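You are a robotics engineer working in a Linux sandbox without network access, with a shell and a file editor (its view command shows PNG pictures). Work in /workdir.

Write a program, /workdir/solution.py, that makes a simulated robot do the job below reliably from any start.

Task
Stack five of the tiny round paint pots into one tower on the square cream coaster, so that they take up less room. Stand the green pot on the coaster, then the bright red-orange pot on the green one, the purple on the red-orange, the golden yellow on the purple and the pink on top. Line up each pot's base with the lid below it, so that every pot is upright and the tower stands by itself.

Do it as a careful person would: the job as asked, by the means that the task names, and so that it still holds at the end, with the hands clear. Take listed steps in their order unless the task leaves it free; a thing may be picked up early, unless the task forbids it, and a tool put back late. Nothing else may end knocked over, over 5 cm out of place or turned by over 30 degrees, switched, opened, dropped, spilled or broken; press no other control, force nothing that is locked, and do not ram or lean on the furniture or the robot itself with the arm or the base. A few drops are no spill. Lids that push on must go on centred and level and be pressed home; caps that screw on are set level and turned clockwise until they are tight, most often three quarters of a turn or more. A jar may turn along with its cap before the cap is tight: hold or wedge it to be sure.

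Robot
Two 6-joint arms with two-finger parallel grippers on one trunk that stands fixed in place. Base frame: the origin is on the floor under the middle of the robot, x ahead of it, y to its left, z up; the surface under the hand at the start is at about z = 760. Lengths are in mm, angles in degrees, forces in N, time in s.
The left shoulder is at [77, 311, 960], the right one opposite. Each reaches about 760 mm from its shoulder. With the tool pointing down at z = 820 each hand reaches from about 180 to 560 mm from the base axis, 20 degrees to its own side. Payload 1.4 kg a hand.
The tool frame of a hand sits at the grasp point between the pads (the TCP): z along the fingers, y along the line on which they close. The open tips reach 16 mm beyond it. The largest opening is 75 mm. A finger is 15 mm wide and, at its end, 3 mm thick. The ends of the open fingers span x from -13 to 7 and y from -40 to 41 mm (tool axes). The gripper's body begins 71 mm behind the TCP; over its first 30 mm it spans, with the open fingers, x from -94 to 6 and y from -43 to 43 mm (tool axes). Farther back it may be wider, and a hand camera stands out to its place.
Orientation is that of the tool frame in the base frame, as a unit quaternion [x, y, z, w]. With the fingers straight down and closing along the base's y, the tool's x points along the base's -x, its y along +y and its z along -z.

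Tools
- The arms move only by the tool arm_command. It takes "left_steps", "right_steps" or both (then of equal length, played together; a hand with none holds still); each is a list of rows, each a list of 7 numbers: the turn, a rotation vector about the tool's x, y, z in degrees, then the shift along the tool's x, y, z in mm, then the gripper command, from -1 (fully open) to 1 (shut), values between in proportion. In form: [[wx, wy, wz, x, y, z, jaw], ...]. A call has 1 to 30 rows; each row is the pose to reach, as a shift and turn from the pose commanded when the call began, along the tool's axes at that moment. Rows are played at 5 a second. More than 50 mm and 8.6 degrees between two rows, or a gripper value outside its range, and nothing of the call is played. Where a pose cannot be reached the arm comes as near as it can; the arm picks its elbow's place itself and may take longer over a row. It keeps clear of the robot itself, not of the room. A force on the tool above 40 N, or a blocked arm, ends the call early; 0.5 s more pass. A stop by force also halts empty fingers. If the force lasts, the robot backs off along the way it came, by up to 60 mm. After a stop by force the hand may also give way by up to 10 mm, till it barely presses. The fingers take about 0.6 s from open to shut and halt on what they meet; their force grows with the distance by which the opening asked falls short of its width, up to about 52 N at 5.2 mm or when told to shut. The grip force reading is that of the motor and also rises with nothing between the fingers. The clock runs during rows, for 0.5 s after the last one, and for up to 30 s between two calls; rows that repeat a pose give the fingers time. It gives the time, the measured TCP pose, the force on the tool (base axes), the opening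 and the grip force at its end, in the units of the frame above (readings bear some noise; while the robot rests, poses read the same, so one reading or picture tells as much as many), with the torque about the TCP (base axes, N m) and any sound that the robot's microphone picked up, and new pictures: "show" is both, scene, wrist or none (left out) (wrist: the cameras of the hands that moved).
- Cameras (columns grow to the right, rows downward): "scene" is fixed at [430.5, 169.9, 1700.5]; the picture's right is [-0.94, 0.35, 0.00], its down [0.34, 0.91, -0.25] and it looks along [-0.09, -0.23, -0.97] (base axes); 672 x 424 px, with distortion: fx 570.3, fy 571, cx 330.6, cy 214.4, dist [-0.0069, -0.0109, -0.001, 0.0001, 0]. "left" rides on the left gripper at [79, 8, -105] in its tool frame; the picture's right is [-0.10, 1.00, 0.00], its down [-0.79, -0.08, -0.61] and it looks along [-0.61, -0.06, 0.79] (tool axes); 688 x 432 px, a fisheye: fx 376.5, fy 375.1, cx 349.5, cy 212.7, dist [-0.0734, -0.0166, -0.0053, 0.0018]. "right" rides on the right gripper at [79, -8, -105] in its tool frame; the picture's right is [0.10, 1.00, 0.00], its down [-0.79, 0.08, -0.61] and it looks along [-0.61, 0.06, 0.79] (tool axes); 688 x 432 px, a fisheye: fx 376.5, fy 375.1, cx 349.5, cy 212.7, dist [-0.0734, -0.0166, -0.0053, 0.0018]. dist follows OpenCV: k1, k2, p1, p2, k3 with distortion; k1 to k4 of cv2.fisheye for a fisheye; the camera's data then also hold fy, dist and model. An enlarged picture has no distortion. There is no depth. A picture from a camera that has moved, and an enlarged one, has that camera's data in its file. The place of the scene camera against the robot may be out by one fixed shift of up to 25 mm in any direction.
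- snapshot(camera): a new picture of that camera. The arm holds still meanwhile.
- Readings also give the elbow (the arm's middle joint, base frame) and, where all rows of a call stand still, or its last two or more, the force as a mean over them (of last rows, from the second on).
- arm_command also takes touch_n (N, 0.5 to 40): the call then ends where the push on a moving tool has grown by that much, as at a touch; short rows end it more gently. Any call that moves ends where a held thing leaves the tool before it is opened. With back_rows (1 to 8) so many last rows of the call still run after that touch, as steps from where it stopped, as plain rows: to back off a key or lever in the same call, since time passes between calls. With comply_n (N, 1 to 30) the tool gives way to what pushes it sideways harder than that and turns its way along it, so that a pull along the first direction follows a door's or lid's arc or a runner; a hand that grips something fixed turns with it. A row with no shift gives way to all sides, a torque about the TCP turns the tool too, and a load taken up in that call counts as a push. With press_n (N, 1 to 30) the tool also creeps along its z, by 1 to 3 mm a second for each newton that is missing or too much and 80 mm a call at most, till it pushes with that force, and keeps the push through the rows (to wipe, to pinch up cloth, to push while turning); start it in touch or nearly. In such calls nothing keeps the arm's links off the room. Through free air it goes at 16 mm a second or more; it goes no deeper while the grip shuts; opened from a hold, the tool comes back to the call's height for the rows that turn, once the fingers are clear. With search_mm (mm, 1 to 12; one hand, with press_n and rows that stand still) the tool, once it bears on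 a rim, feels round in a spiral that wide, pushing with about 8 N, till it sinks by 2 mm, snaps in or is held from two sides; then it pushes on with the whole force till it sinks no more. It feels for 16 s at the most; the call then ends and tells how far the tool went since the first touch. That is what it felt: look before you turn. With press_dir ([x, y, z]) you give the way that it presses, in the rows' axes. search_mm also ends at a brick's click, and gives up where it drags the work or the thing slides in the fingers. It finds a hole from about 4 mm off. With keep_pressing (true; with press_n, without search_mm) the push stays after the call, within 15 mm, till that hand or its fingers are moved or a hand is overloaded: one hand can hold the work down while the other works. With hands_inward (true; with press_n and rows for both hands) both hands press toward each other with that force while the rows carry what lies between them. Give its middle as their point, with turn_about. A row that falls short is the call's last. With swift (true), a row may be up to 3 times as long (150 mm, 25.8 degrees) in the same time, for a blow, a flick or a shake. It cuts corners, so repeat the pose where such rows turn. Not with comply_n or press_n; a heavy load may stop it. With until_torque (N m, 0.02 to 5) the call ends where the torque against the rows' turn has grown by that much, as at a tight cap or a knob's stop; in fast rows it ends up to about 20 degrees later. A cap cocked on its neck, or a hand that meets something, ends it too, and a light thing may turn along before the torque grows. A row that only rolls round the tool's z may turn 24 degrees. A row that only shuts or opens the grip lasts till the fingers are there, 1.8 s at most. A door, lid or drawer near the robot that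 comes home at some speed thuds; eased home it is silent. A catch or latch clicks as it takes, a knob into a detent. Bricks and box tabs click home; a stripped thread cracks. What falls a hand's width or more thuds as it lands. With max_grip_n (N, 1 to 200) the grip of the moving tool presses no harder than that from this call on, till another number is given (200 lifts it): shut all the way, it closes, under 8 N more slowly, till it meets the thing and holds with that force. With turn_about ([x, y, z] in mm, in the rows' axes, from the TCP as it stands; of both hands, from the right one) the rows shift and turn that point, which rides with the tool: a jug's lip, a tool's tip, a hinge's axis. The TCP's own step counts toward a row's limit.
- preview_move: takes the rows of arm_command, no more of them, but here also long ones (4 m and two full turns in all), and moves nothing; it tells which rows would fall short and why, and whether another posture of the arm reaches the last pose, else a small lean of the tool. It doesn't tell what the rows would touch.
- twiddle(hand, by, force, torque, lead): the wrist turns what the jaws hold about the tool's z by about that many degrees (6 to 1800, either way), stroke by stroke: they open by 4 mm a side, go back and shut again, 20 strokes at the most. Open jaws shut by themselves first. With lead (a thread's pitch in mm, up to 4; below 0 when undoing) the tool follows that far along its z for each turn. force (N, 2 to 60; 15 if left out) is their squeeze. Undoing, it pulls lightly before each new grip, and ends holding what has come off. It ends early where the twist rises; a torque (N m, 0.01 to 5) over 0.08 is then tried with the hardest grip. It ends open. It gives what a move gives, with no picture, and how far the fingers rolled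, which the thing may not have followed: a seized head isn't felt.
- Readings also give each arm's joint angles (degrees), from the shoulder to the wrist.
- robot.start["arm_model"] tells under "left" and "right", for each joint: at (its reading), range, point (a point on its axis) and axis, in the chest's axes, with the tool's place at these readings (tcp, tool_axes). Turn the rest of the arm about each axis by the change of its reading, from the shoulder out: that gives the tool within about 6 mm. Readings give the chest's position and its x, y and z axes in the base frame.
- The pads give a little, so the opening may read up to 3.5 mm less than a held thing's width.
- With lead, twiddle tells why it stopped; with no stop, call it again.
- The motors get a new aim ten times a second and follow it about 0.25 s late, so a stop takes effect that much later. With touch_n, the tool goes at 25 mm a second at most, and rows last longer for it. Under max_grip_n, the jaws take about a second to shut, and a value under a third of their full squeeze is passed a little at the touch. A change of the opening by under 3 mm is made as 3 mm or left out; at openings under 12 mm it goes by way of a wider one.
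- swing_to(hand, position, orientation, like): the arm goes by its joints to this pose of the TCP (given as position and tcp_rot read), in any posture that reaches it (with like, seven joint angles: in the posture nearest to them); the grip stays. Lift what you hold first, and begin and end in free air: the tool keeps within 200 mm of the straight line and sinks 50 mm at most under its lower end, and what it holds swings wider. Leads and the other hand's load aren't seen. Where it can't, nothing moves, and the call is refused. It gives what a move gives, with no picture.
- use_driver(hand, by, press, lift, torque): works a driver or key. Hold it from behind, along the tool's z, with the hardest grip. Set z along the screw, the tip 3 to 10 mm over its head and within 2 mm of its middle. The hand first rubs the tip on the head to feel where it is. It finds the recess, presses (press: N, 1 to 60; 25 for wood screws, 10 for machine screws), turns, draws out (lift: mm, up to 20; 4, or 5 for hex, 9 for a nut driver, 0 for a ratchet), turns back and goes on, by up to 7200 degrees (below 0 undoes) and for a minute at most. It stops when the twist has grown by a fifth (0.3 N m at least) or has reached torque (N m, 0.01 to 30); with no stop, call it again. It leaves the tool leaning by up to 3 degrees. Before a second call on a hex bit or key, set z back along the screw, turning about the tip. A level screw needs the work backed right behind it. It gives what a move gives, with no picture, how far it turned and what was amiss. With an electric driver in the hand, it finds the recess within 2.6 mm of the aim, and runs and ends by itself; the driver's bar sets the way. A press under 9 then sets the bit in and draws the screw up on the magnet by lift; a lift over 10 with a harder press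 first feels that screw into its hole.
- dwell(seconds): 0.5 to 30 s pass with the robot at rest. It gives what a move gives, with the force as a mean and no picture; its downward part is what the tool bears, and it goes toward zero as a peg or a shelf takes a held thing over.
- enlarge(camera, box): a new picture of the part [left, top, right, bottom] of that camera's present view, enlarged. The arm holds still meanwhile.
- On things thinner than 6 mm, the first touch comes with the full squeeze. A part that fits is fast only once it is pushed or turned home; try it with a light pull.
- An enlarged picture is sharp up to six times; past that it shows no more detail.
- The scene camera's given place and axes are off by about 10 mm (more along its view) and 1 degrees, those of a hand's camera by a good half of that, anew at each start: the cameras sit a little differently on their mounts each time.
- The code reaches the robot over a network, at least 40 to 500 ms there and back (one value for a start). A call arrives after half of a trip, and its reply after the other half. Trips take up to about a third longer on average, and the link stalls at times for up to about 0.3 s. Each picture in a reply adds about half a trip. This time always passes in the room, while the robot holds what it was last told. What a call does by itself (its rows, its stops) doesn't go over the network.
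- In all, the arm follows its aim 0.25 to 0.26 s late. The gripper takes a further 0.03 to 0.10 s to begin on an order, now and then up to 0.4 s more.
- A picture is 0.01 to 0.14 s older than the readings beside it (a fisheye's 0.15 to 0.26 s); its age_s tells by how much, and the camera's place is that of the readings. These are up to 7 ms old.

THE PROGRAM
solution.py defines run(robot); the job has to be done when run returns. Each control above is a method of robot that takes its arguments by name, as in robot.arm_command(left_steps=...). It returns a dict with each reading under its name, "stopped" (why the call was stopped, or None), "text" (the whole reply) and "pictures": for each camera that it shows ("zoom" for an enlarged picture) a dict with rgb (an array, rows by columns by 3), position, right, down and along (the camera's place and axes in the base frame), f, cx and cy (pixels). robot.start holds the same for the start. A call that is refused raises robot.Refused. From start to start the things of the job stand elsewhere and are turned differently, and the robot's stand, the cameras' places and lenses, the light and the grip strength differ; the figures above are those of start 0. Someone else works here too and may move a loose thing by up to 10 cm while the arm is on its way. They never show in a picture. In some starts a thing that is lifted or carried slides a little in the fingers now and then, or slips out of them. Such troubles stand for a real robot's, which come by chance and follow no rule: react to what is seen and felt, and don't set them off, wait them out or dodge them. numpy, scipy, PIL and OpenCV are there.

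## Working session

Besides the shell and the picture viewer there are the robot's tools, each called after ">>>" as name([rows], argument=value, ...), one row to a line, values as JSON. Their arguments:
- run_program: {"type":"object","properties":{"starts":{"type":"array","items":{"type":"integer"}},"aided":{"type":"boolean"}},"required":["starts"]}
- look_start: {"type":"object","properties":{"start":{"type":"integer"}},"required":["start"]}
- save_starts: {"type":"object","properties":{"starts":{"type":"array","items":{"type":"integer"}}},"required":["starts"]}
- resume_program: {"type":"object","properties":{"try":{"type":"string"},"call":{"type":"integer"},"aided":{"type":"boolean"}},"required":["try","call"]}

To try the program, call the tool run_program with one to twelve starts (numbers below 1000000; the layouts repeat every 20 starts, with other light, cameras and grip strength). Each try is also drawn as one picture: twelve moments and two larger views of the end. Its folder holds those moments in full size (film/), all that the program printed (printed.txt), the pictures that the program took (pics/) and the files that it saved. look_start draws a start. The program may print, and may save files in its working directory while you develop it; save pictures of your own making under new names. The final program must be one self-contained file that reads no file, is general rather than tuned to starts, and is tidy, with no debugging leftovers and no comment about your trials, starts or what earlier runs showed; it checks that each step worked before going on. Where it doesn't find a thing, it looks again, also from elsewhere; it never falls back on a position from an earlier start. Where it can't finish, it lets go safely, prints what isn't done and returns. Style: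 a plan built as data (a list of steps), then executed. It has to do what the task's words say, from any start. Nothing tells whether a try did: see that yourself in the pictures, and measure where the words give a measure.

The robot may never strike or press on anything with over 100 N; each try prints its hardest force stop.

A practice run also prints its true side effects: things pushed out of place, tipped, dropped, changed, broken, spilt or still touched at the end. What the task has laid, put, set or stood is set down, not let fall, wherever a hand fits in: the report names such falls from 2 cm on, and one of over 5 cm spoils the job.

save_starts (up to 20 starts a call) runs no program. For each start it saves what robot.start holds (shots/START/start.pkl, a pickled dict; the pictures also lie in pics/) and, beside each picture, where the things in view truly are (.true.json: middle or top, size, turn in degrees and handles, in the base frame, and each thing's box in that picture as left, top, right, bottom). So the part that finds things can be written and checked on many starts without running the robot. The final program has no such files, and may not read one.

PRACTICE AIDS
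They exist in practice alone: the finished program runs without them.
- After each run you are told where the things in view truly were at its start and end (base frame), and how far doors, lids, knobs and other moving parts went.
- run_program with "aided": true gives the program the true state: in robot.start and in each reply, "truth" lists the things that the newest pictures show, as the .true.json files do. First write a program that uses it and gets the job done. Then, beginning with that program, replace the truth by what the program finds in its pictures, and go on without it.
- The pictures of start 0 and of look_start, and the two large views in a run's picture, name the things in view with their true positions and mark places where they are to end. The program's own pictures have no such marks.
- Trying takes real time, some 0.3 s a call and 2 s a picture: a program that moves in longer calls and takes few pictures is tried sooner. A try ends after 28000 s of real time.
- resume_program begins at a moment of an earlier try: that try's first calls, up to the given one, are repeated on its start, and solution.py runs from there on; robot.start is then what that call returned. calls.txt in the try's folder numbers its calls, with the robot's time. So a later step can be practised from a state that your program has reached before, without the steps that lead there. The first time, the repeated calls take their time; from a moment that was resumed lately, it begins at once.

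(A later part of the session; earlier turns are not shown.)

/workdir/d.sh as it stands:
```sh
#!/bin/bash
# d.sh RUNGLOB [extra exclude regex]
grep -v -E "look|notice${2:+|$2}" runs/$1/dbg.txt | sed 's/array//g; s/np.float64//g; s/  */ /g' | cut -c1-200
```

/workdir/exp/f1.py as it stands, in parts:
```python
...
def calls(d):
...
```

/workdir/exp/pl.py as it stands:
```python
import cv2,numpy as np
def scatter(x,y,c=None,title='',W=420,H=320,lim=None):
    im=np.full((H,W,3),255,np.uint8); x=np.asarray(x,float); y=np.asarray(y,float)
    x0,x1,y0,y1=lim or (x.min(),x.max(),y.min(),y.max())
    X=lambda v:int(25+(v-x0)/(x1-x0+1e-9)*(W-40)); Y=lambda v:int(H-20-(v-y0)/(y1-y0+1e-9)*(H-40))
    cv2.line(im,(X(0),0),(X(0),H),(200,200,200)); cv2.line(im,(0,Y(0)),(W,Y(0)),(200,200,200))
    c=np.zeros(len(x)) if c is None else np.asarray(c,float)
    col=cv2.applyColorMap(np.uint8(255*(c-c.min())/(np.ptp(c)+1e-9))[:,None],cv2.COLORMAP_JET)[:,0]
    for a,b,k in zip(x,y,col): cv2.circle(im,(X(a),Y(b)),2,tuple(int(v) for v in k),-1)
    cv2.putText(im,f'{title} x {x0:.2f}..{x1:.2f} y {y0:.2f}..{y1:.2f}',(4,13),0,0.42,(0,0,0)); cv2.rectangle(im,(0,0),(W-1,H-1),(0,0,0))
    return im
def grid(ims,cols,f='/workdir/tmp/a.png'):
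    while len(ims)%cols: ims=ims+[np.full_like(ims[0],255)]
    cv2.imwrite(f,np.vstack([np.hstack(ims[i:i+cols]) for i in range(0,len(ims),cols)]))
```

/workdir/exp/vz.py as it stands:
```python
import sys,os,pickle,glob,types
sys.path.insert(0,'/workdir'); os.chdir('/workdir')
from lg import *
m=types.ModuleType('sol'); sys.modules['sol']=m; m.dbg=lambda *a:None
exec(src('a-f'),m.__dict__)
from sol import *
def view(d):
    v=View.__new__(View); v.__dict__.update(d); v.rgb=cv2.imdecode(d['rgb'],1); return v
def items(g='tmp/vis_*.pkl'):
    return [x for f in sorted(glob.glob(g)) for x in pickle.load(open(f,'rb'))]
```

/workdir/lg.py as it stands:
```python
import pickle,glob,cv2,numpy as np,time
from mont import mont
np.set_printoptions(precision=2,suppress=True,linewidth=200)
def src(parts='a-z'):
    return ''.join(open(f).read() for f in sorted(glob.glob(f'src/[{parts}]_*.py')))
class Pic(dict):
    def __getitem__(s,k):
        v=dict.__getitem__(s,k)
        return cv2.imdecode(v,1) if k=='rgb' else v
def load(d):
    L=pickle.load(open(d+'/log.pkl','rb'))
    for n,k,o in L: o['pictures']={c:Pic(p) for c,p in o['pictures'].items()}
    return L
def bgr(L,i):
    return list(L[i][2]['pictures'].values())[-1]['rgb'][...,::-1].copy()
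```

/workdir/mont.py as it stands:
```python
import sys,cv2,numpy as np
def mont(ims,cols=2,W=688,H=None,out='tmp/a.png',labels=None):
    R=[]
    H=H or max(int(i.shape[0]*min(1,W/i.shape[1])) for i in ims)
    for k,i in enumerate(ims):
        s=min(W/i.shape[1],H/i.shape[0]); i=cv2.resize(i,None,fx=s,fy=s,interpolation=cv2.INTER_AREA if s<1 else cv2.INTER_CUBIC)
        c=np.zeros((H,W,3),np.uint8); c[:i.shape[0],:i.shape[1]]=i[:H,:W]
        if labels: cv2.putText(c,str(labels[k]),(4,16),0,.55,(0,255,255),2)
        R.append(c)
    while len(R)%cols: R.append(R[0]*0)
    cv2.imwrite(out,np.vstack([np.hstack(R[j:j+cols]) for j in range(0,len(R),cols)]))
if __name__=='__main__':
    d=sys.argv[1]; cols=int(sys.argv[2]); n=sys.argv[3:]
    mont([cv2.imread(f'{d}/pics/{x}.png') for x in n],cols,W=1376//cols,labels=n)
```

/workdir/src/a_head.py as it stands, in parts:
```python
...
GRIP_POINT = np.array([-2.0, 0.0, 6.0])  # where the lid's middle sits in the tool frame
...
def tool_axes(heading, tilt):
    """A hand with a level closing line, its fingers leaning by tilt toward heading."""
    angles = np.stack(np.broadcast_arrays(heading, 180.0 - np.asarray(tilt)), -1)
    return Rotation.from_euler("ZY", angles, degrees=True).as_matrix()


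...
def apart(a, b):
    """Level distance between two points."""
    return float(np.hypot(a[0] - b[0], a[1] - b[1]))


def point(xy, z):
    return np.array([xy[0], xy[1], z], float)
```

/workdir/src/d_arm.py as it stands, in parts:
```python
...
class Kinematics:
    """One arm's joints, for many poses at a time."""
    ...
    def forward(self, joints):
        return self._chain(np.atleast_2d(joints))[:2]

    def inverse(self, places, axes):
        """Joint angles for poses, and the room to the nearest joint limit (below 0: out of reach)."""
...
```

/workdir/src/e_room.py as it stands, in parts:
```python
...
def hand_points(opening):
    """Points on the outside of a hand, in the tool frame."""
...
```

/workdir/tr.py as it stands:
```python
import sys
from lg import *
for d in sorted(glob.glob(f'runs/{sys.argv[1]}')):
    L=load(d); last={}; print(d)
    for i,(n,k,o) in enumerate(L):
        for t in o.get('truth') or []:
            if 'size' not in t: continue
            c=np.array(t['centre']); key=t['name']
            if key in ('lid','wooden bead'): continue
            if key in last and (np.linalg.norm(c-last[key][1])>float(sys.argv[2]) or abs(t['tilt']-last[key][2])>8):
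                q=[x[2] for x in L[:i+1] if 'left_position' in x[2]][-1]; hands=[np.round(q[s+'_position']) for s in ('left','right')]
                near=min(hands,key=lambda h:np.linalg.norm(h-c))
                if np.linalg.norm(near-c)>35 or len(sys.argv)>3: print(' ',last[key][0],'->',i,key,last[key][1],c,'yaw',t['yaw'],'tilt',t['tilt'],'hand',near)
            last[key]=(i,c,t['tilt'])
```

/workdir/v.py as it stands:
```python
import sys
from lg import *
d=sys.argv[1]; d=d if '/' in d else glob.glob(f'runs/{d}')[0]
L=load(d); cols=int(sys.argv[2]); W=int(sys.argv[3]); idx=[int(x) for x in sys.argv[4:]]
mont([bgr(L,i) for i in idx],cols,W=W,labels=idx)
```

>>> run_program(starts=[22], aided=true)

```text
start 22: the program ran to its end; ended at 201 s after 192 calls; force stops 0; side effects: none; picture: runs/017_start22/film.png
truly, at the start (base frame, mm): green paint pot middle [396.0, 99.0, 769.0], turned 135.0 degrees; square clay coaster middle [543.0, -4.0, 764.0], turned 50.0 degrees; orange paint pot middle [587.0, -64.0, 769.0], turned 135.0 degrees; purple paint pot middle [481.0, 85.0, 769.0], turned 135.0 degrees; yellow paint pot middle [368.0, 14.0, 769.0], turned 135.0 degrees; pink paint pot middle [530.0, -120.0, 769.0], turned 135.0 degrees; green paint pot lid middle [396.0, 99.0, 779.0], turned to -0.0 degrees (shut 0.0, open 150.0); purple paint pot lid middle [481.0, 84.0, 779.0], turned to -0.0 degrees (shut 0.0, open 150.0); yellow paint pot lid middle [368.0, 14.0, 779.0], turned to -0.0 degrees (shut 0.0, open 150.0); tea light carton lid middle [382.0, -329.0, 829.0], turned to -0.0 degrees (shut 0.0, open 170.0); pink paint pot lid middle [531.0, -121.0, 779.0], turned to -0.0 degrees (shut 0.0, open 150.0); tea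 light carton middle [381.0, -327.0, 794.0], turned 125.0 degrees; lid middle [442.0, -360.0, 868.0], turned 135.0 degrees; oil bottle middle [442.0, -360.0, 816.0], turned 135.0 degrees; orange paint pot lid middle [587.0, -64.0, 779.0], turned to -0.0 degrees (shut 0.0, open 150.0); toffee bag middle [525.0, -320.0, 785.0], turned 120.0 degrees
truly, at the end (base frame, mm): green paint pot middle [396.0, 99.0, 769.0], turned 135.0 degrees; square clay coaster middle [543.0, -4.0, 764.0], turned 50.0 degrees; orange paint pot middle [587.0, -64.0, 769.0], turned 135.0 degrees; purple paint pot middle [481.0, 85.0, 769.0], turned 135.0 degrees; yellow paint pot middle [368.0, 14.0, 769.0], turned 135.0 degrees; pink paint pot middle [530.0, -120.0, 769.0], turned 135.0 degrees; orange paint pot lid middle [587.0, -64.0, 779.0], turned to -0.0 degrees (shut 0.0, open 150.0); pink paint pot lid middle [531.0, -121.0, 779.0], turned to -0.0 degrees (shut 0.0, open 150.0); purple paint pot lid middle [481.0, 84.0, 779.0], turned to -0.0 degrees (shut 0.0, open 150.0); green paint pot lid middle [396.0, 99.0, 779.0], turned to -0.0 degrees (shut 0.0, open 150.0); yellow paint pot lid middle [368.0, 14.0, 779.0], turned to -0.0 degrees (shut 0.0, open 150.0); lid middle [663.0, -199.0, 880.0], turned 129.0 degrees; vitamin bottle middle [663.0, -199.0, 823.0], turned 129.0 degrees; sticky note pad middle [607.0, -255.0, 784.0], turned 130.0 degrees; laptop docking station middle [612.0, -285.0, 771.0], turned 117.0 degrees; toffee bag middle [525.0, -320.0, 785.0], turned 120.0 degrees
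truly, parts that move: green paint pot lid turns from 0 (shut) to 150 (open) degrees: -0 at the start, -0 to -0 on the way, -0 at the end; purple paint pot lid turns from 0 (shut) to 150 (open) degrees: -0 at the start, -0 to -0 on the way, -0 at the end; yellow paint pot lid turns from 0 (shut) to 150 (open) degrees: -0 at the start, -0 to -0 on the way, -0 at the end; tea light carton lid turns from 0 (shut) to 170 (open) degrees: -0 at the start, -0 to -0 on the way, -0 at the end; pink paint pot lid turns from 0 (shut) to 150 (open) degrees: -0 at the start, -0 to -0 on the way, -0 at the end; orange paint pot lid turns from 0 (shut) to 150 (open) degrees: -0 at the start, -0 to -0 on the way, -0 at the end
```

```bash
cd /workdir/exp && cat > f6.py <<'E'
from f1 import *
from pl import *
C=calls(glob.glob('runs/'+sys.argv[1])[0])[int(sys.argv[2]):]
A=np.array([c['J'][-1] for c in C]); Q=np.array([c['q1'] for c in C]); n=np.arange(len(C))
print(A[0])
grid([scatter(np.r_[n,n],np.r_[A[:,j],Q[:,j]]-A[0,j],np.r_[0*n,0*n+1],f'j{j}',W=1400,H=300) for j in (1,2,3)],1)
E
python3 f6.py '017*' 3
```

```text
[31.24 50.07 63.53 34.61 90.66  1.06]
```

View /workdir/tmp/a.png

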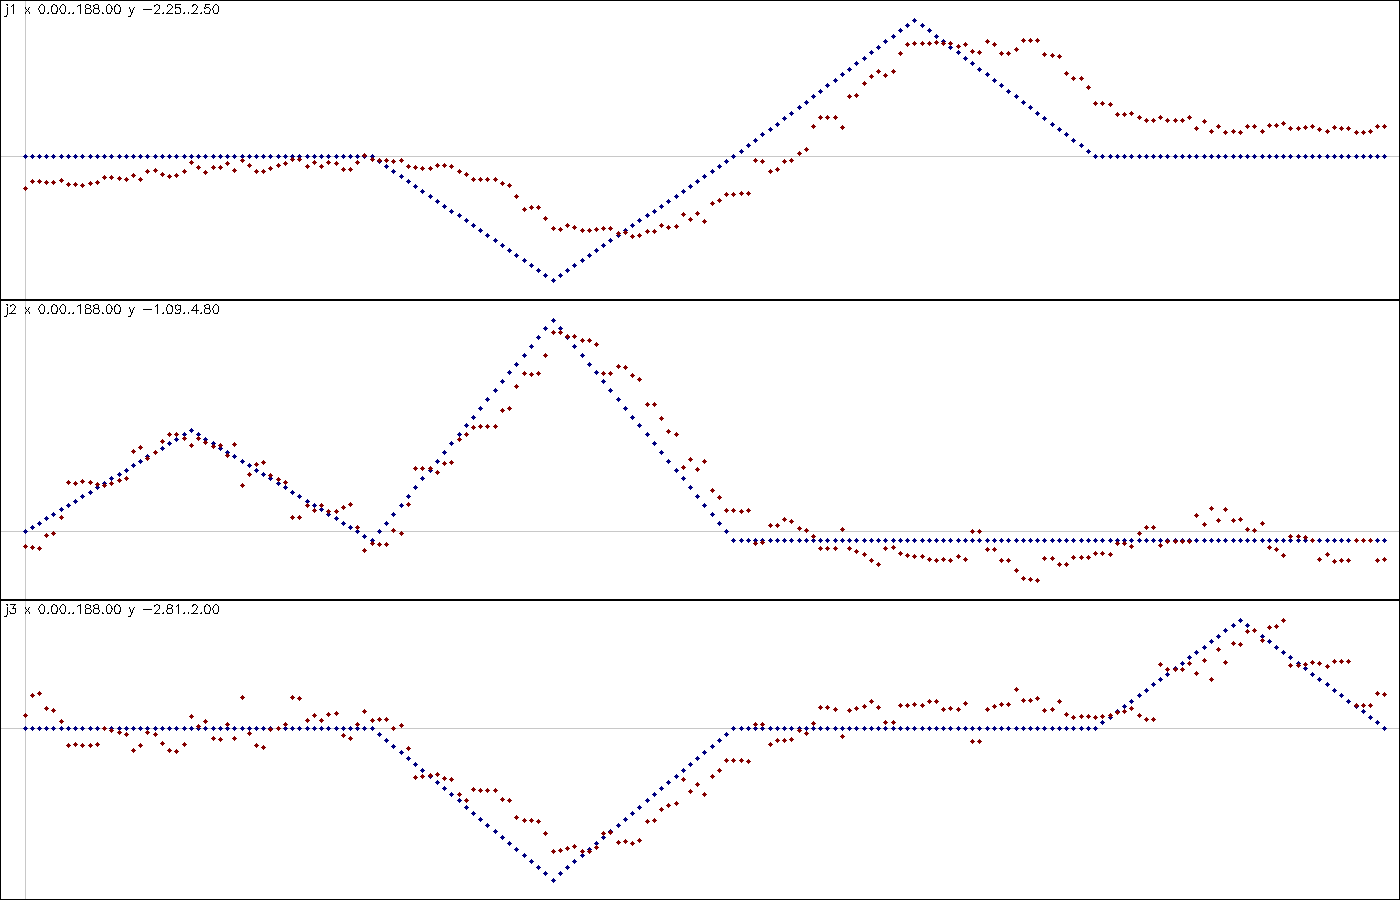

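```bash
cd /workdir && ./d.sh 015_start31 "setting|STEP|grip" | awk -F'[][]' '$2>=176 && $2<=230' | cut -c1-130; python3 tr.py '015_start31' 1.5 x | grep -v lid | awk '$3>176' | grep -v pink| cut -c1-160; echo;  python3 tr.py '015_start7' 1.5 x | grep -v lid | awk '$3>120 && $3<170' | grep -v purple| cut -c1-160; ./d.sh 015_start7 "setting|STEP|grip|held" | awk -F'[][]' '$2>=115 && $2<=172' | cut -c1-130; grep look runs/015_start24/dbg.txt | head -40 | awk '{printf "%s%s ", $1,$3}'
```

```text
[176] measure pink (([572.57, -87.57, 779.58]), ([-0.24, 0.91, -0.12]), 0.86, 'pink')
[180] measure None (([572.64, -87.84, 779.39]), ([ 0.07, -0.27, -0.19]), 0.73, 'pink')
[183] measure None (([572.97, -88.58, 779.24]), ([ 0.33, -0.74, -0.15]), 0.67, 'pink')
[183] descend [ 0.18 -0.47 -1.42]
[186] held (([-2.11, -0.09, 7.51]), ([-0.62, 0.02, -0.78]), 2.0, 0.65) 24.5
[189] held (([-2.15, -0.09, 7.46]), ([-0.62, 0.02, -0.78]), 0.7, 0.68) 24.5
[190] measure None (([473.35, -43.46, 847.17]), ([ 0.89, 0.29, -0.08]), 0.86, 'yellow')
[193] held (([-2.15, -0.07, 7.45]), ([-0.62, 0.02, -0.78]), 0.2, 0.64) 24.5
[193] lower 14.0 [-2.92 -0.25 12.69] [-0.7, 1.3, -0.3]
[196] held (([-2.15, -0.09, 7.45]), ([-0.62, 0.02, -0.78]), 0.2, 0.67) 24.5
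[196] lower 14.0 [-1.32 -0.42 13.58] [-3.6, 2.7, -0.8]
[199] held (([-2.14, -0.1 , 7.46]), ([-0.62, 0.02, -0.78]), 0.3, 0.7) 24.5
[199] lower 5.0 [-0.45 0.94 3.83] [0.0, 0.0, -0.1]
[199] below (0.65, ([-0.03, -0.25, -0.3 ]))
[202] held (([-2.15, -0.09, 7.46]), ([-0.62, 0.02, -0.78]), 0.4, 0.69) 24.5
[202] lower -1.0 [ 1.6 -0.23 0.07] [-1.9, 1.6, -0.5]
[205] held (([-2.15, -0.06, 7.46]), ([-0.62, 0.02, -0.78]), 0.1, 0.7) 24.5
[205] lower 5.0 [0.86 0.48 2.7 ] [0.4, 0.1, 0.0]
[205] below (0.62, ([ 0.12, -0.31, -0.3 ]))
[208] held (([-2.15, -0.1 , 7.46]), ([-0.62, 0.02, -0.78]), 0.4, 0.7) 24.5
[208] lower -1.0 [ 1.35 -1.81 -0.13] [1.2, -1.1, -0.4]
[211] held (([-2.15, -0.08, 7.46]), ([-0.62, 0.02, -0.78]), 0.2, 0.67) 24.5
[211] lower 5.0 [0.91 0.61 4.41] [0.9, -0.3, -1.4]
[211] below (0.66, ([ 0.06, -0.42, -0.3 ]))
[214] held (([-2.15, -0.08, 7.46]), ([-0.62, 0.02, -0.78]), 0.1, 0.72) 24.5
[214] lower -1.0 [1.07 0.69 1.35] [-2.0, 1.3, -0.7]
[217] held (([-2.15, -0.01, 7.46]), ([-0.62, 0.01, -0.78]), 0.6, 0.68) 24.5
[217] lower -2.5 [ 2.5 -0.69 -0.07] [1.8, -2.2, -0.6]
[220] held (([-2.15, -0.16, 7.46]), ([-0.62, 0.02, -0.79]), 0.2, 0.64) 24.5
[220] lower 5.0 [ 0.32 -0.31 6.12] [1.1, -1.0, 0.1]
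[220] below (0.72, ([ 0.43, -0.43, -0.3 ]))
[223] held (([-2.13, -0.2 , 7.49]), ([-0.62, 0.02, -0.78]), 0.2, 0.67) 24.5
[223] lower -1.0 [ 1.01 -0.67 -0.25] [-1.1, 1.1, -0.1]
[227] measure None (([473.41, -41.43, 866.99]), ([ 0.07, 2.03, -0.18]), 0.8, 'pink')
[227] CHECK pink [ 0.07 2.03 -0.18]
  220 -> 221 yellow paint pot [466. -41. 837.] [468. -42. 836.] yaw 85.0 tilt 1 hand [465. -38. 870.]

  163 -> 164 orange paint pot [491. -33. 797.] [493. -34. 797.] yaw 135.0 tilt 0 hand [489. -35. 834.]
[117] lower -1.0 [1.25 0.72 0.23] [0.3, -0.7, -0.7]
[121] measure None (([495.66, -7.85, 807.07]), ([ 1.1 , 0.64, -0.01]), 0.78, 'red-orange')
[121] CHECK red-orange [ 1.1 0.64 -0.01]
[127] measure purple None
[127] TROUBLE the purple pot is not where it was
[130] measure purple (([455.53, 53.47, 780.19]), ([0.77, 0.34, 0.49]), 0.9, 'purple')
[134] measure purple (([455.27, 53.15, 779.78]), ([-0.26, -0.32, -0.41]), 0.85, 'purple')
[138] measure None (([455.32, 53.01, 779.43]), ([ 0.05, -0.14, -0.35]), 0.88, 'purple')
[141] measure None (([454.4 , 53.2 , 778.96]), ([-0.91, 0.19, -0.47]), 0.86, 'purple')
[141] descend [-0.23 -0.22 0.43]
[148] measure None (([495.76, -7.81, 807.44]), ([0.1 , 0.04, 0.37]), 0.73, 'red-orange')
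[151] lower 14.0 [-0.31 1.95 11.01] [-5.6, 4.3, -1.2]
[154] lower 5.0 [ 0.52 -1.81 8.32] [-1.9, 2.5, -0.4]
[157] lower 5.0 [-0.76 -0.73 4.46] [-7.4, 5.2, -2.0]
[157] below (0.56, ([-0.32, 0.18, -0.3 ]))
[160] lower -1.0 [-1.01 0.73 1.47] [-5.7, 4.2, -0.9]
[163] lower 5.0 [0.3 0.21 6.39] [-0.8, 0.8, -0.1]
[163] below (0.63, ([ 0.48, -0.35, -0.3 ]))
[166] lower -1.0 [0.14 0.63 0.35] [-0.2, -1.0, -1.1]
[170] measure None (([496.09, -7.32, 827.34]), ([ 0.33, 0.49, -0.1 ]), 0.85, 'purple')
[170] CHECK purple [ 0.33 0.49 -0.1 ]
[36]354 [41]460 [45]444 [49]448 [52]442 [55]456 [58]431 [62]403 [65]404 [68]425 [71]419 [74]397 [77]400 [80]390 [83]431 [86]387 [89]389 [92]387 [95]392 [99]425 [104]403 [111]388 [118]429 [125]436 [129]419 [132]418 [136]402 [138]411 [145]425 [150]397 [154]392 [157]385 [160]380 [163]370 [166]376 [169]381 [172]378 [175]381 [178]368 [181]376 
```

```bash
cd /workdir && python3 - <<'E'
from lg import *
L=load('runs/015_start24')
print([(i,n,k.get('camera')) for i,(n,k,o) in enumerate(L[:36]) if n!='arm_command'])
E
python3 v.py 015_start24 4 400 3 4 14 15 45 46 99 100
```

```text
[(0, 'start', None), (3, 'snapshot', 'scene'), (4, 'enlarge', 'scene'), (5, 'enlarge', 'scene'), (6, 'enlarge', 'scene'), (7, 'enlarge', 'scene'), (8, 'enlarge', 'scene'), (9, 'enlarge', 'scene'), (10, 'enlarge', 'scene'), (11, 'enlarge', 'scene'), (12, 'enlarge', 'scene'), (14, 'snapshot', 'left'), (15, 'enlarge', 'left'), (17, 'snapshot', 'left'), (18, 'enlarge', 'left'), (20, 'snapshot', 'left'), (21, 'enlarge', 'left'), (24, 'snapshot', 'right'), (25, 'enlarge', 'right'), (27, 'snapshot', 'right'), (28, 'enlarge', 'right'), (30, 'snapshot', 'right'), (31, 'enlarge', 'right'), (33, 'snapshot', 'right'), (34, 'enlarge', 'right')]
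```

View /workdir/tmp/a.png

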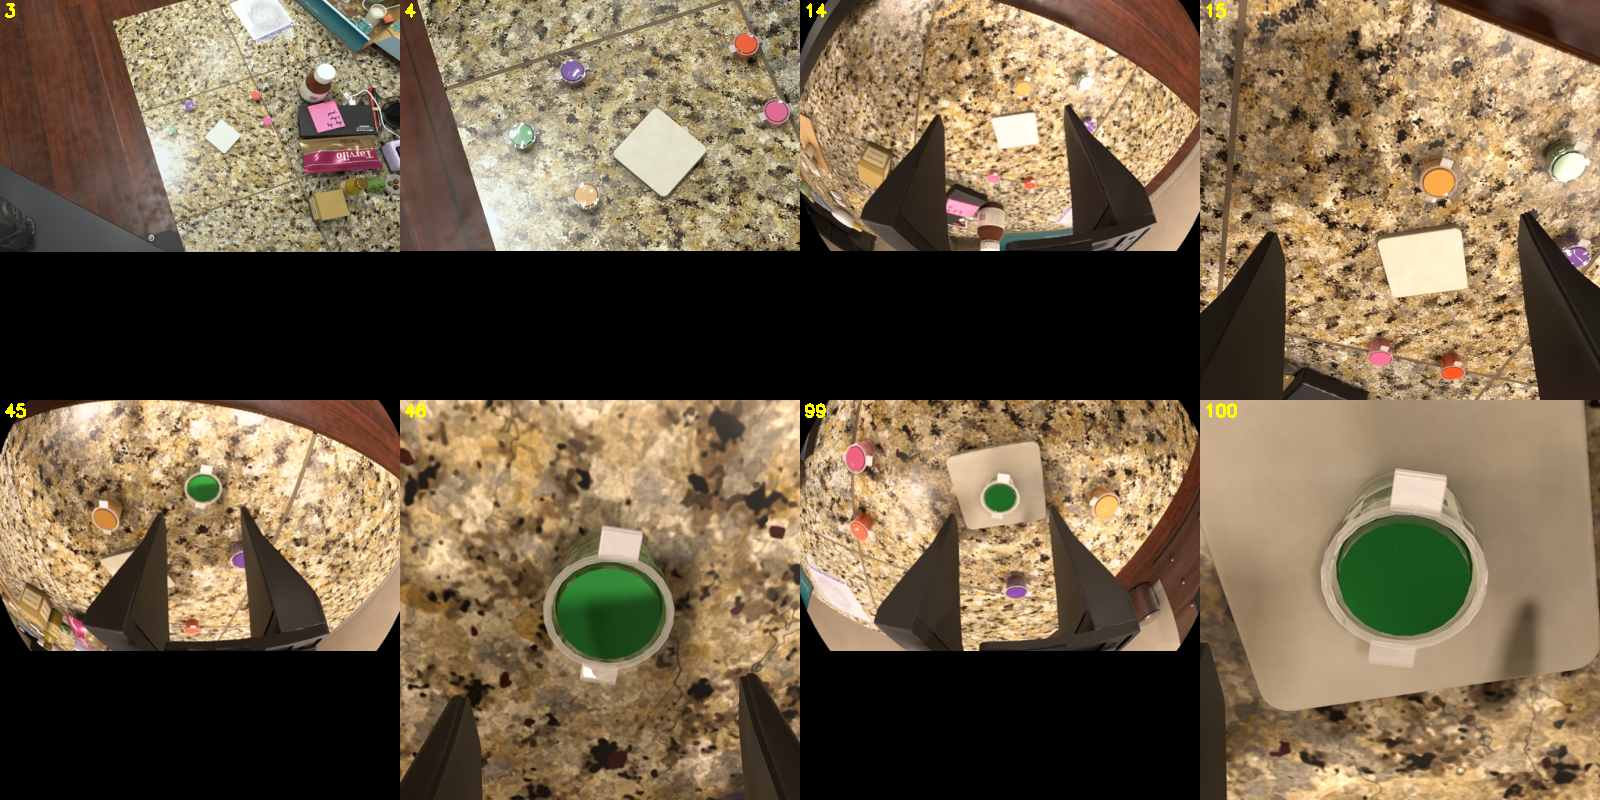

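```bash
cd /workdir && grep -h -E "mount|scale" runs/015*/dbg.txt | sed 's/  */ /g' | awk '{printf "%s | ", $0} /scale/{print ""}'; python3 v.py 015_start24 4 400 59 173 15 18; cp tmp/a.png tmp/b.png; python3 v.py 015_start29 4 400 134 137 142 192;  python3 - <<'E'
import cv2,numpy as np
cv2.imwrite('tmp/a.png',np.vstack([cv2.imread('tmp/b.png'),cv2.imread('tmp/a.png')]))
E
./d.sh 015_start29 "setting|STEP" | awk -F'[][]' '$2>=124 && $2<=142' | cut -c1-150
```

```text
[20] mount left [ 84.39 8.25 -105.55] 3 | [33] mount right [ 74.73 -8.39 -98.84] 7 | [44] scale 1.0134483367485252 | 
[21] mount left [ 76.44 7.83 -87.57] 3 | [34] mount right [ 78.23 -7.86 -97.49] 7 | [137] scale 0.9834736460914874 | 
[20] mount left [ 78.83 6.91 -100.61] 3 | [33] mount right [ 78.2 -6.52 -107.11] 7 | [38] scale 1.0211333052484917 | 
[21] mount left [ 77.72 13.76 -97.89] 3 | [34] mount right [ 80.85 -7.42 -110.78] 7 | [38] scale 1.004152180172024 | 
[20] mount left [ 69.93 4.94 -89.47] 3 | [33] mount right [ 78.53 -7.48 -106.04] 7 | [41] scale 1.0115192642293132 | 
[20] mount left [ 80.89 7.58 -99.03] 3 | [33] mount right [ 78.38 -7.42 -100.16] 7 | [38] scale 0.9984170289493035 | 
[19] mount left [ 75.55 9.81 -94.55] 3 | [32] mount right [ 77.42 -4.09 -92.48] 7 | [36] scale 1.0144873180562561 | 
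[21] mount left [ 80.42 7.42 -107.01] 3 | [34] mount right [ 80.35 -8.23 -105.27] 7 | [38] scale 1.004341370337409 | 
[124] measure None (([ 373.79, -176.66, 807.52]), ([-1.52, 0.63, 0.28]), 0.76, 'red-orange')
[124] CHECK red-orange [-1.52 0.63 0.28]
[124] grip purple [((3.3), 'left', (24.0), (-60.0), 75), ((0.0), 'right', (0.0), (-60.0), 75)]
[128] measure purple (([448.24, 57.6 , 779.69]), ([ 0.79, -0.2 , -0.01]), 0.94, 'purple')
[132] measure None (([448.1 , 57.64, 779.61]), ([-0.14, 0.04, -0.07]), 0.94, 'purple')
[135] measure None (([447.41, 57.05, 779.39]), ([-0.69, -0.59, -0.22]), 0.94, 'purple')
[135] descend [ 0.59 -0.06 1.73]
[138] held (([-2.6 , 0.12, 1.44]), ([ 0., -0., -1.]), 0.2, 0.93) 24.4
[141] held (([-3.66, 0.1 , -0.3 ]), ([-0.04, 0.04, -1. ]), 2.1, 0.81) 23.9
[142] measure None (([ 374.39, -176.35, 805.66]), ([ 0.6 , 0.32, -1.86]), 0.5, 'red-orange')
```

View /workdir/tmp/a.png

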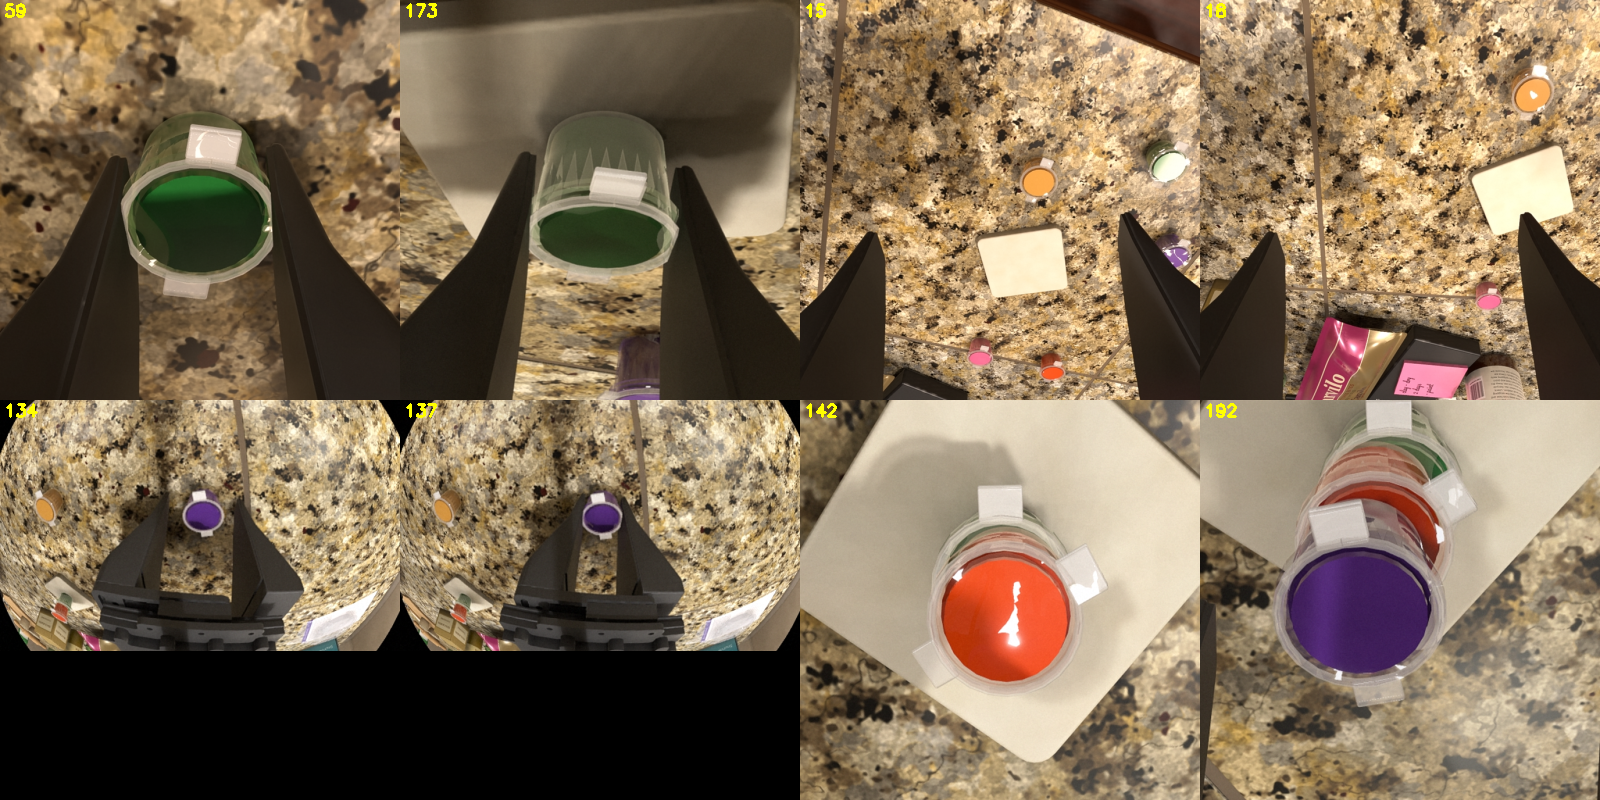

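```bash
cd /workdir/exp && cat > r1.py <<'E'
from f1 import *
L=load('runs/015_start24'); st=L[0][2]
print({k:v for k,v in st['arm_model']['right'].items()})
K=Kinematics(st,'right'); K.limits[0,2]=np.radians(2)
b=K.points[0]; print(b)
for tilt in (30,40,46,50,54,58,62,70):
    r=np.arange(600,780,1.0); A=tool_axes(25,tilt); d=np.array([np.cos(np.radians(25)),np.sin(np.radians(25)),0])
    P=point(b,779.7)+r[:,None]*d-A@GRIP_POINT
    J,room=K.inverse(P,np.tile(A,(len(r),1,1))); e=np.degrees(J[:,2]); ok=np.linalg.norm(K.forward(J)[0]-P,axis=1)<0.5
    print(tilt,[ (m,r[ok&(e>=m)].max()) for m in (36,25,18,12,6)],'low',(P[0]+hand_points(46)@A.T)[:,2].min().round()-760,np.degrees(J[ok][-1]).round())
print(apart((709,0),b),apart((709,0),Kinematics(st,'left').points[0]))
D=pickle.load(open('tmp/calls.pkl','rb'))
Z={}
for d,C in D.items():
    for a,c in zip(C,C[1:]):
        if a['side']==c['side'] and np.abs(c['J']-c['a0']).max()<1e-3: Z.setdefault((len(c['J']),c['jaw']>0.9),[]).append(c['p']-a['p'])
for k,v in Z.items():
    v=np.array(v); print(k,len(v),'lat',np.percentile(np.hypot(v[:,0],v[:,1]),[50,90,100]),'z',np.percentile(v[:,2],[0,10,50,90,100]))
E
python3 r1.py; cd ..; ./d.sh 015_start24 "setting|STEP" | tail -48 | head -9 | cut -c1-150
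```

```text
{'at': [22.41, 22.88, 0.0, 87.36, 69.48, 89.62, 22.33], 'range': [[-148.0, 173.0], [-88.0, 118.0], [0.0, 0.0], [2.0, 175.0], [-88.0, 88.0], [2.0, 178.0], [-118.0, 118.0]], 'point': [[60.0, -300.0, -40.9], [78.5, -292.4, 0.0], [78.5, -292.4, 0.0], [173.4, -253.2, 243.2], [405.1, -157.7, 214.8], [441.9, -142.5, 141.0], [405.5, -157.3, 105.5]], 'axis': [[0.0, 0.0, 1.0], [-0.3813, 0.9245, 0.0], [0.0, 0.0, 0.0], [-0.3813, 0.9245, 0.0], [-0.3813, 0.9245, 0.0], [-0.9245, -0.3813, -0.0048], [0.0019, 0.008, -1.0]], 'slides': [False, False, False, False, False, False, False], 'tcp': [361.7, -156.3, -25.6], 'tool_axes': [[-1.0, -0.0014, -0.002], [-0.0014, 1.0, 0.008], [0.0019, 0.008, -1.0]]}
[  60.1 -300.   919.1]
30 [(36, np.float64(610.0)), (25, np.float64(617.0)), (18, np.float64(619.0)), (12, np.float64(621.0)), (6, np.float64(621.0))] low 7.0 [25. 84. 14. 52. 90. -0.]
40 [(36, np.float64(651.0)), (25, np.float64(658.0)), (18, np.float64(660.0)), (12, np.float64(662.0)), (6, np.float64(662.0))] low 7.0 [25. 86. 14. 40. 90. -0.]
46 [(36, np.float64(674.0)), (25, np.float64(681.0)), (18, np.float64(683.0)), (12, np.float64(684.0)), (6, np.float64(684.0))] low 7.0 [25. 88. 14. 33. 90. -0.]
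50 [(36, np.float64(688.0)), (25, np.float64(695.0)), (18, np.float64(697.0)), (12, np.float64(698.0)), (6, np.float64(698.0))] low 7.0 [25. 89. 14. 27. 90. -0.]
54 [(36, np.float64(701.0)), (25, np.float64(708.0)), (18, np.float64(710.0)), (12, np.float64(711.0)), (6, np.float64(711.0))] low 3.0 [25. 90. 14. 22. 90. -0.]
58 [(36, np.float64(712.0)), (25, np.float64(720.0)), (18, np.float64(722.0)), (12, np.float64(723.0)), (6, np.float64(723.0))] low -7.0 [25. 92. 14. 17. 90. -0.]
62 [(36, np.float64(723.0)), (25, np.float64(730.0)), (18, np.float64(732.0)), (12, np.float64(733.0)), (6, np.float64(733.0))] low -17.0 [25. 91. 17. 10. 90. -0.]
70 [(36, np.float64(740.0)), (25, np.float64(747.0)), (18, np.float64(749.0)), (12, np.float64(750.0)), (6, np.float64(750.0))] low -37.0 [25. 95. 17. -2. 90. -0.]
714.8924464561085 714.8924464561085
(2, np.False_) 98 lat [0.5  1.62 2.92] z [-12.6   -4.1   -0.65   0.1    1.4 ]
(8, np.True_) 68 lat [0.91 1.94 3.06] z [-2.7  -0.4   0.2   2.06  9.5 ]
(4, np.False_) 83 lat [0.51 1.3  5.16] z [-7.1 -0.6  0.1  1.6  3.2]
(1, np.False_) 4 lat [0.12 0.14 0.14] z [-0.1  -0.07  0.    0.    0.  ]
[176] coaster (0.19711097854393902, ([485., 9., 768.])) [483. 10. 768.]
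[179] held (([-2.72, 0.4 , 6.02]), ([-0.4 , -0. , -0.92]), 0.3, 0.75) 24.4
[179] lower 14.0 [-0.56 -0.62 13.73] [-2.6, -1.8, -1.0]
[182] held (([-2.72, 0.36, 6.02]), ([-0.4 , 0. , -0.92]), 0.2, 0.74) 24.4
[182] lower 5.0 [-0.2 -0.52 7.52] [2.8, 2.0, 0.2]
[182] below (0.16713184034544193, ([485., 11., 768.]))
[185] held (([-2.73, 0.41, 6.02]), ([-0.4 , -0. , -0.92]), 0.1, 0.71) 24.4
[185] lower -1.0 [ 0.22 -0.31 -1.44] [-1.0, -1.4, -0.7]
[189] measure None (([481.32, 0.14, 789.59]), ([-3.68, -8.86, 1.89]), 0.43, 'green')
```

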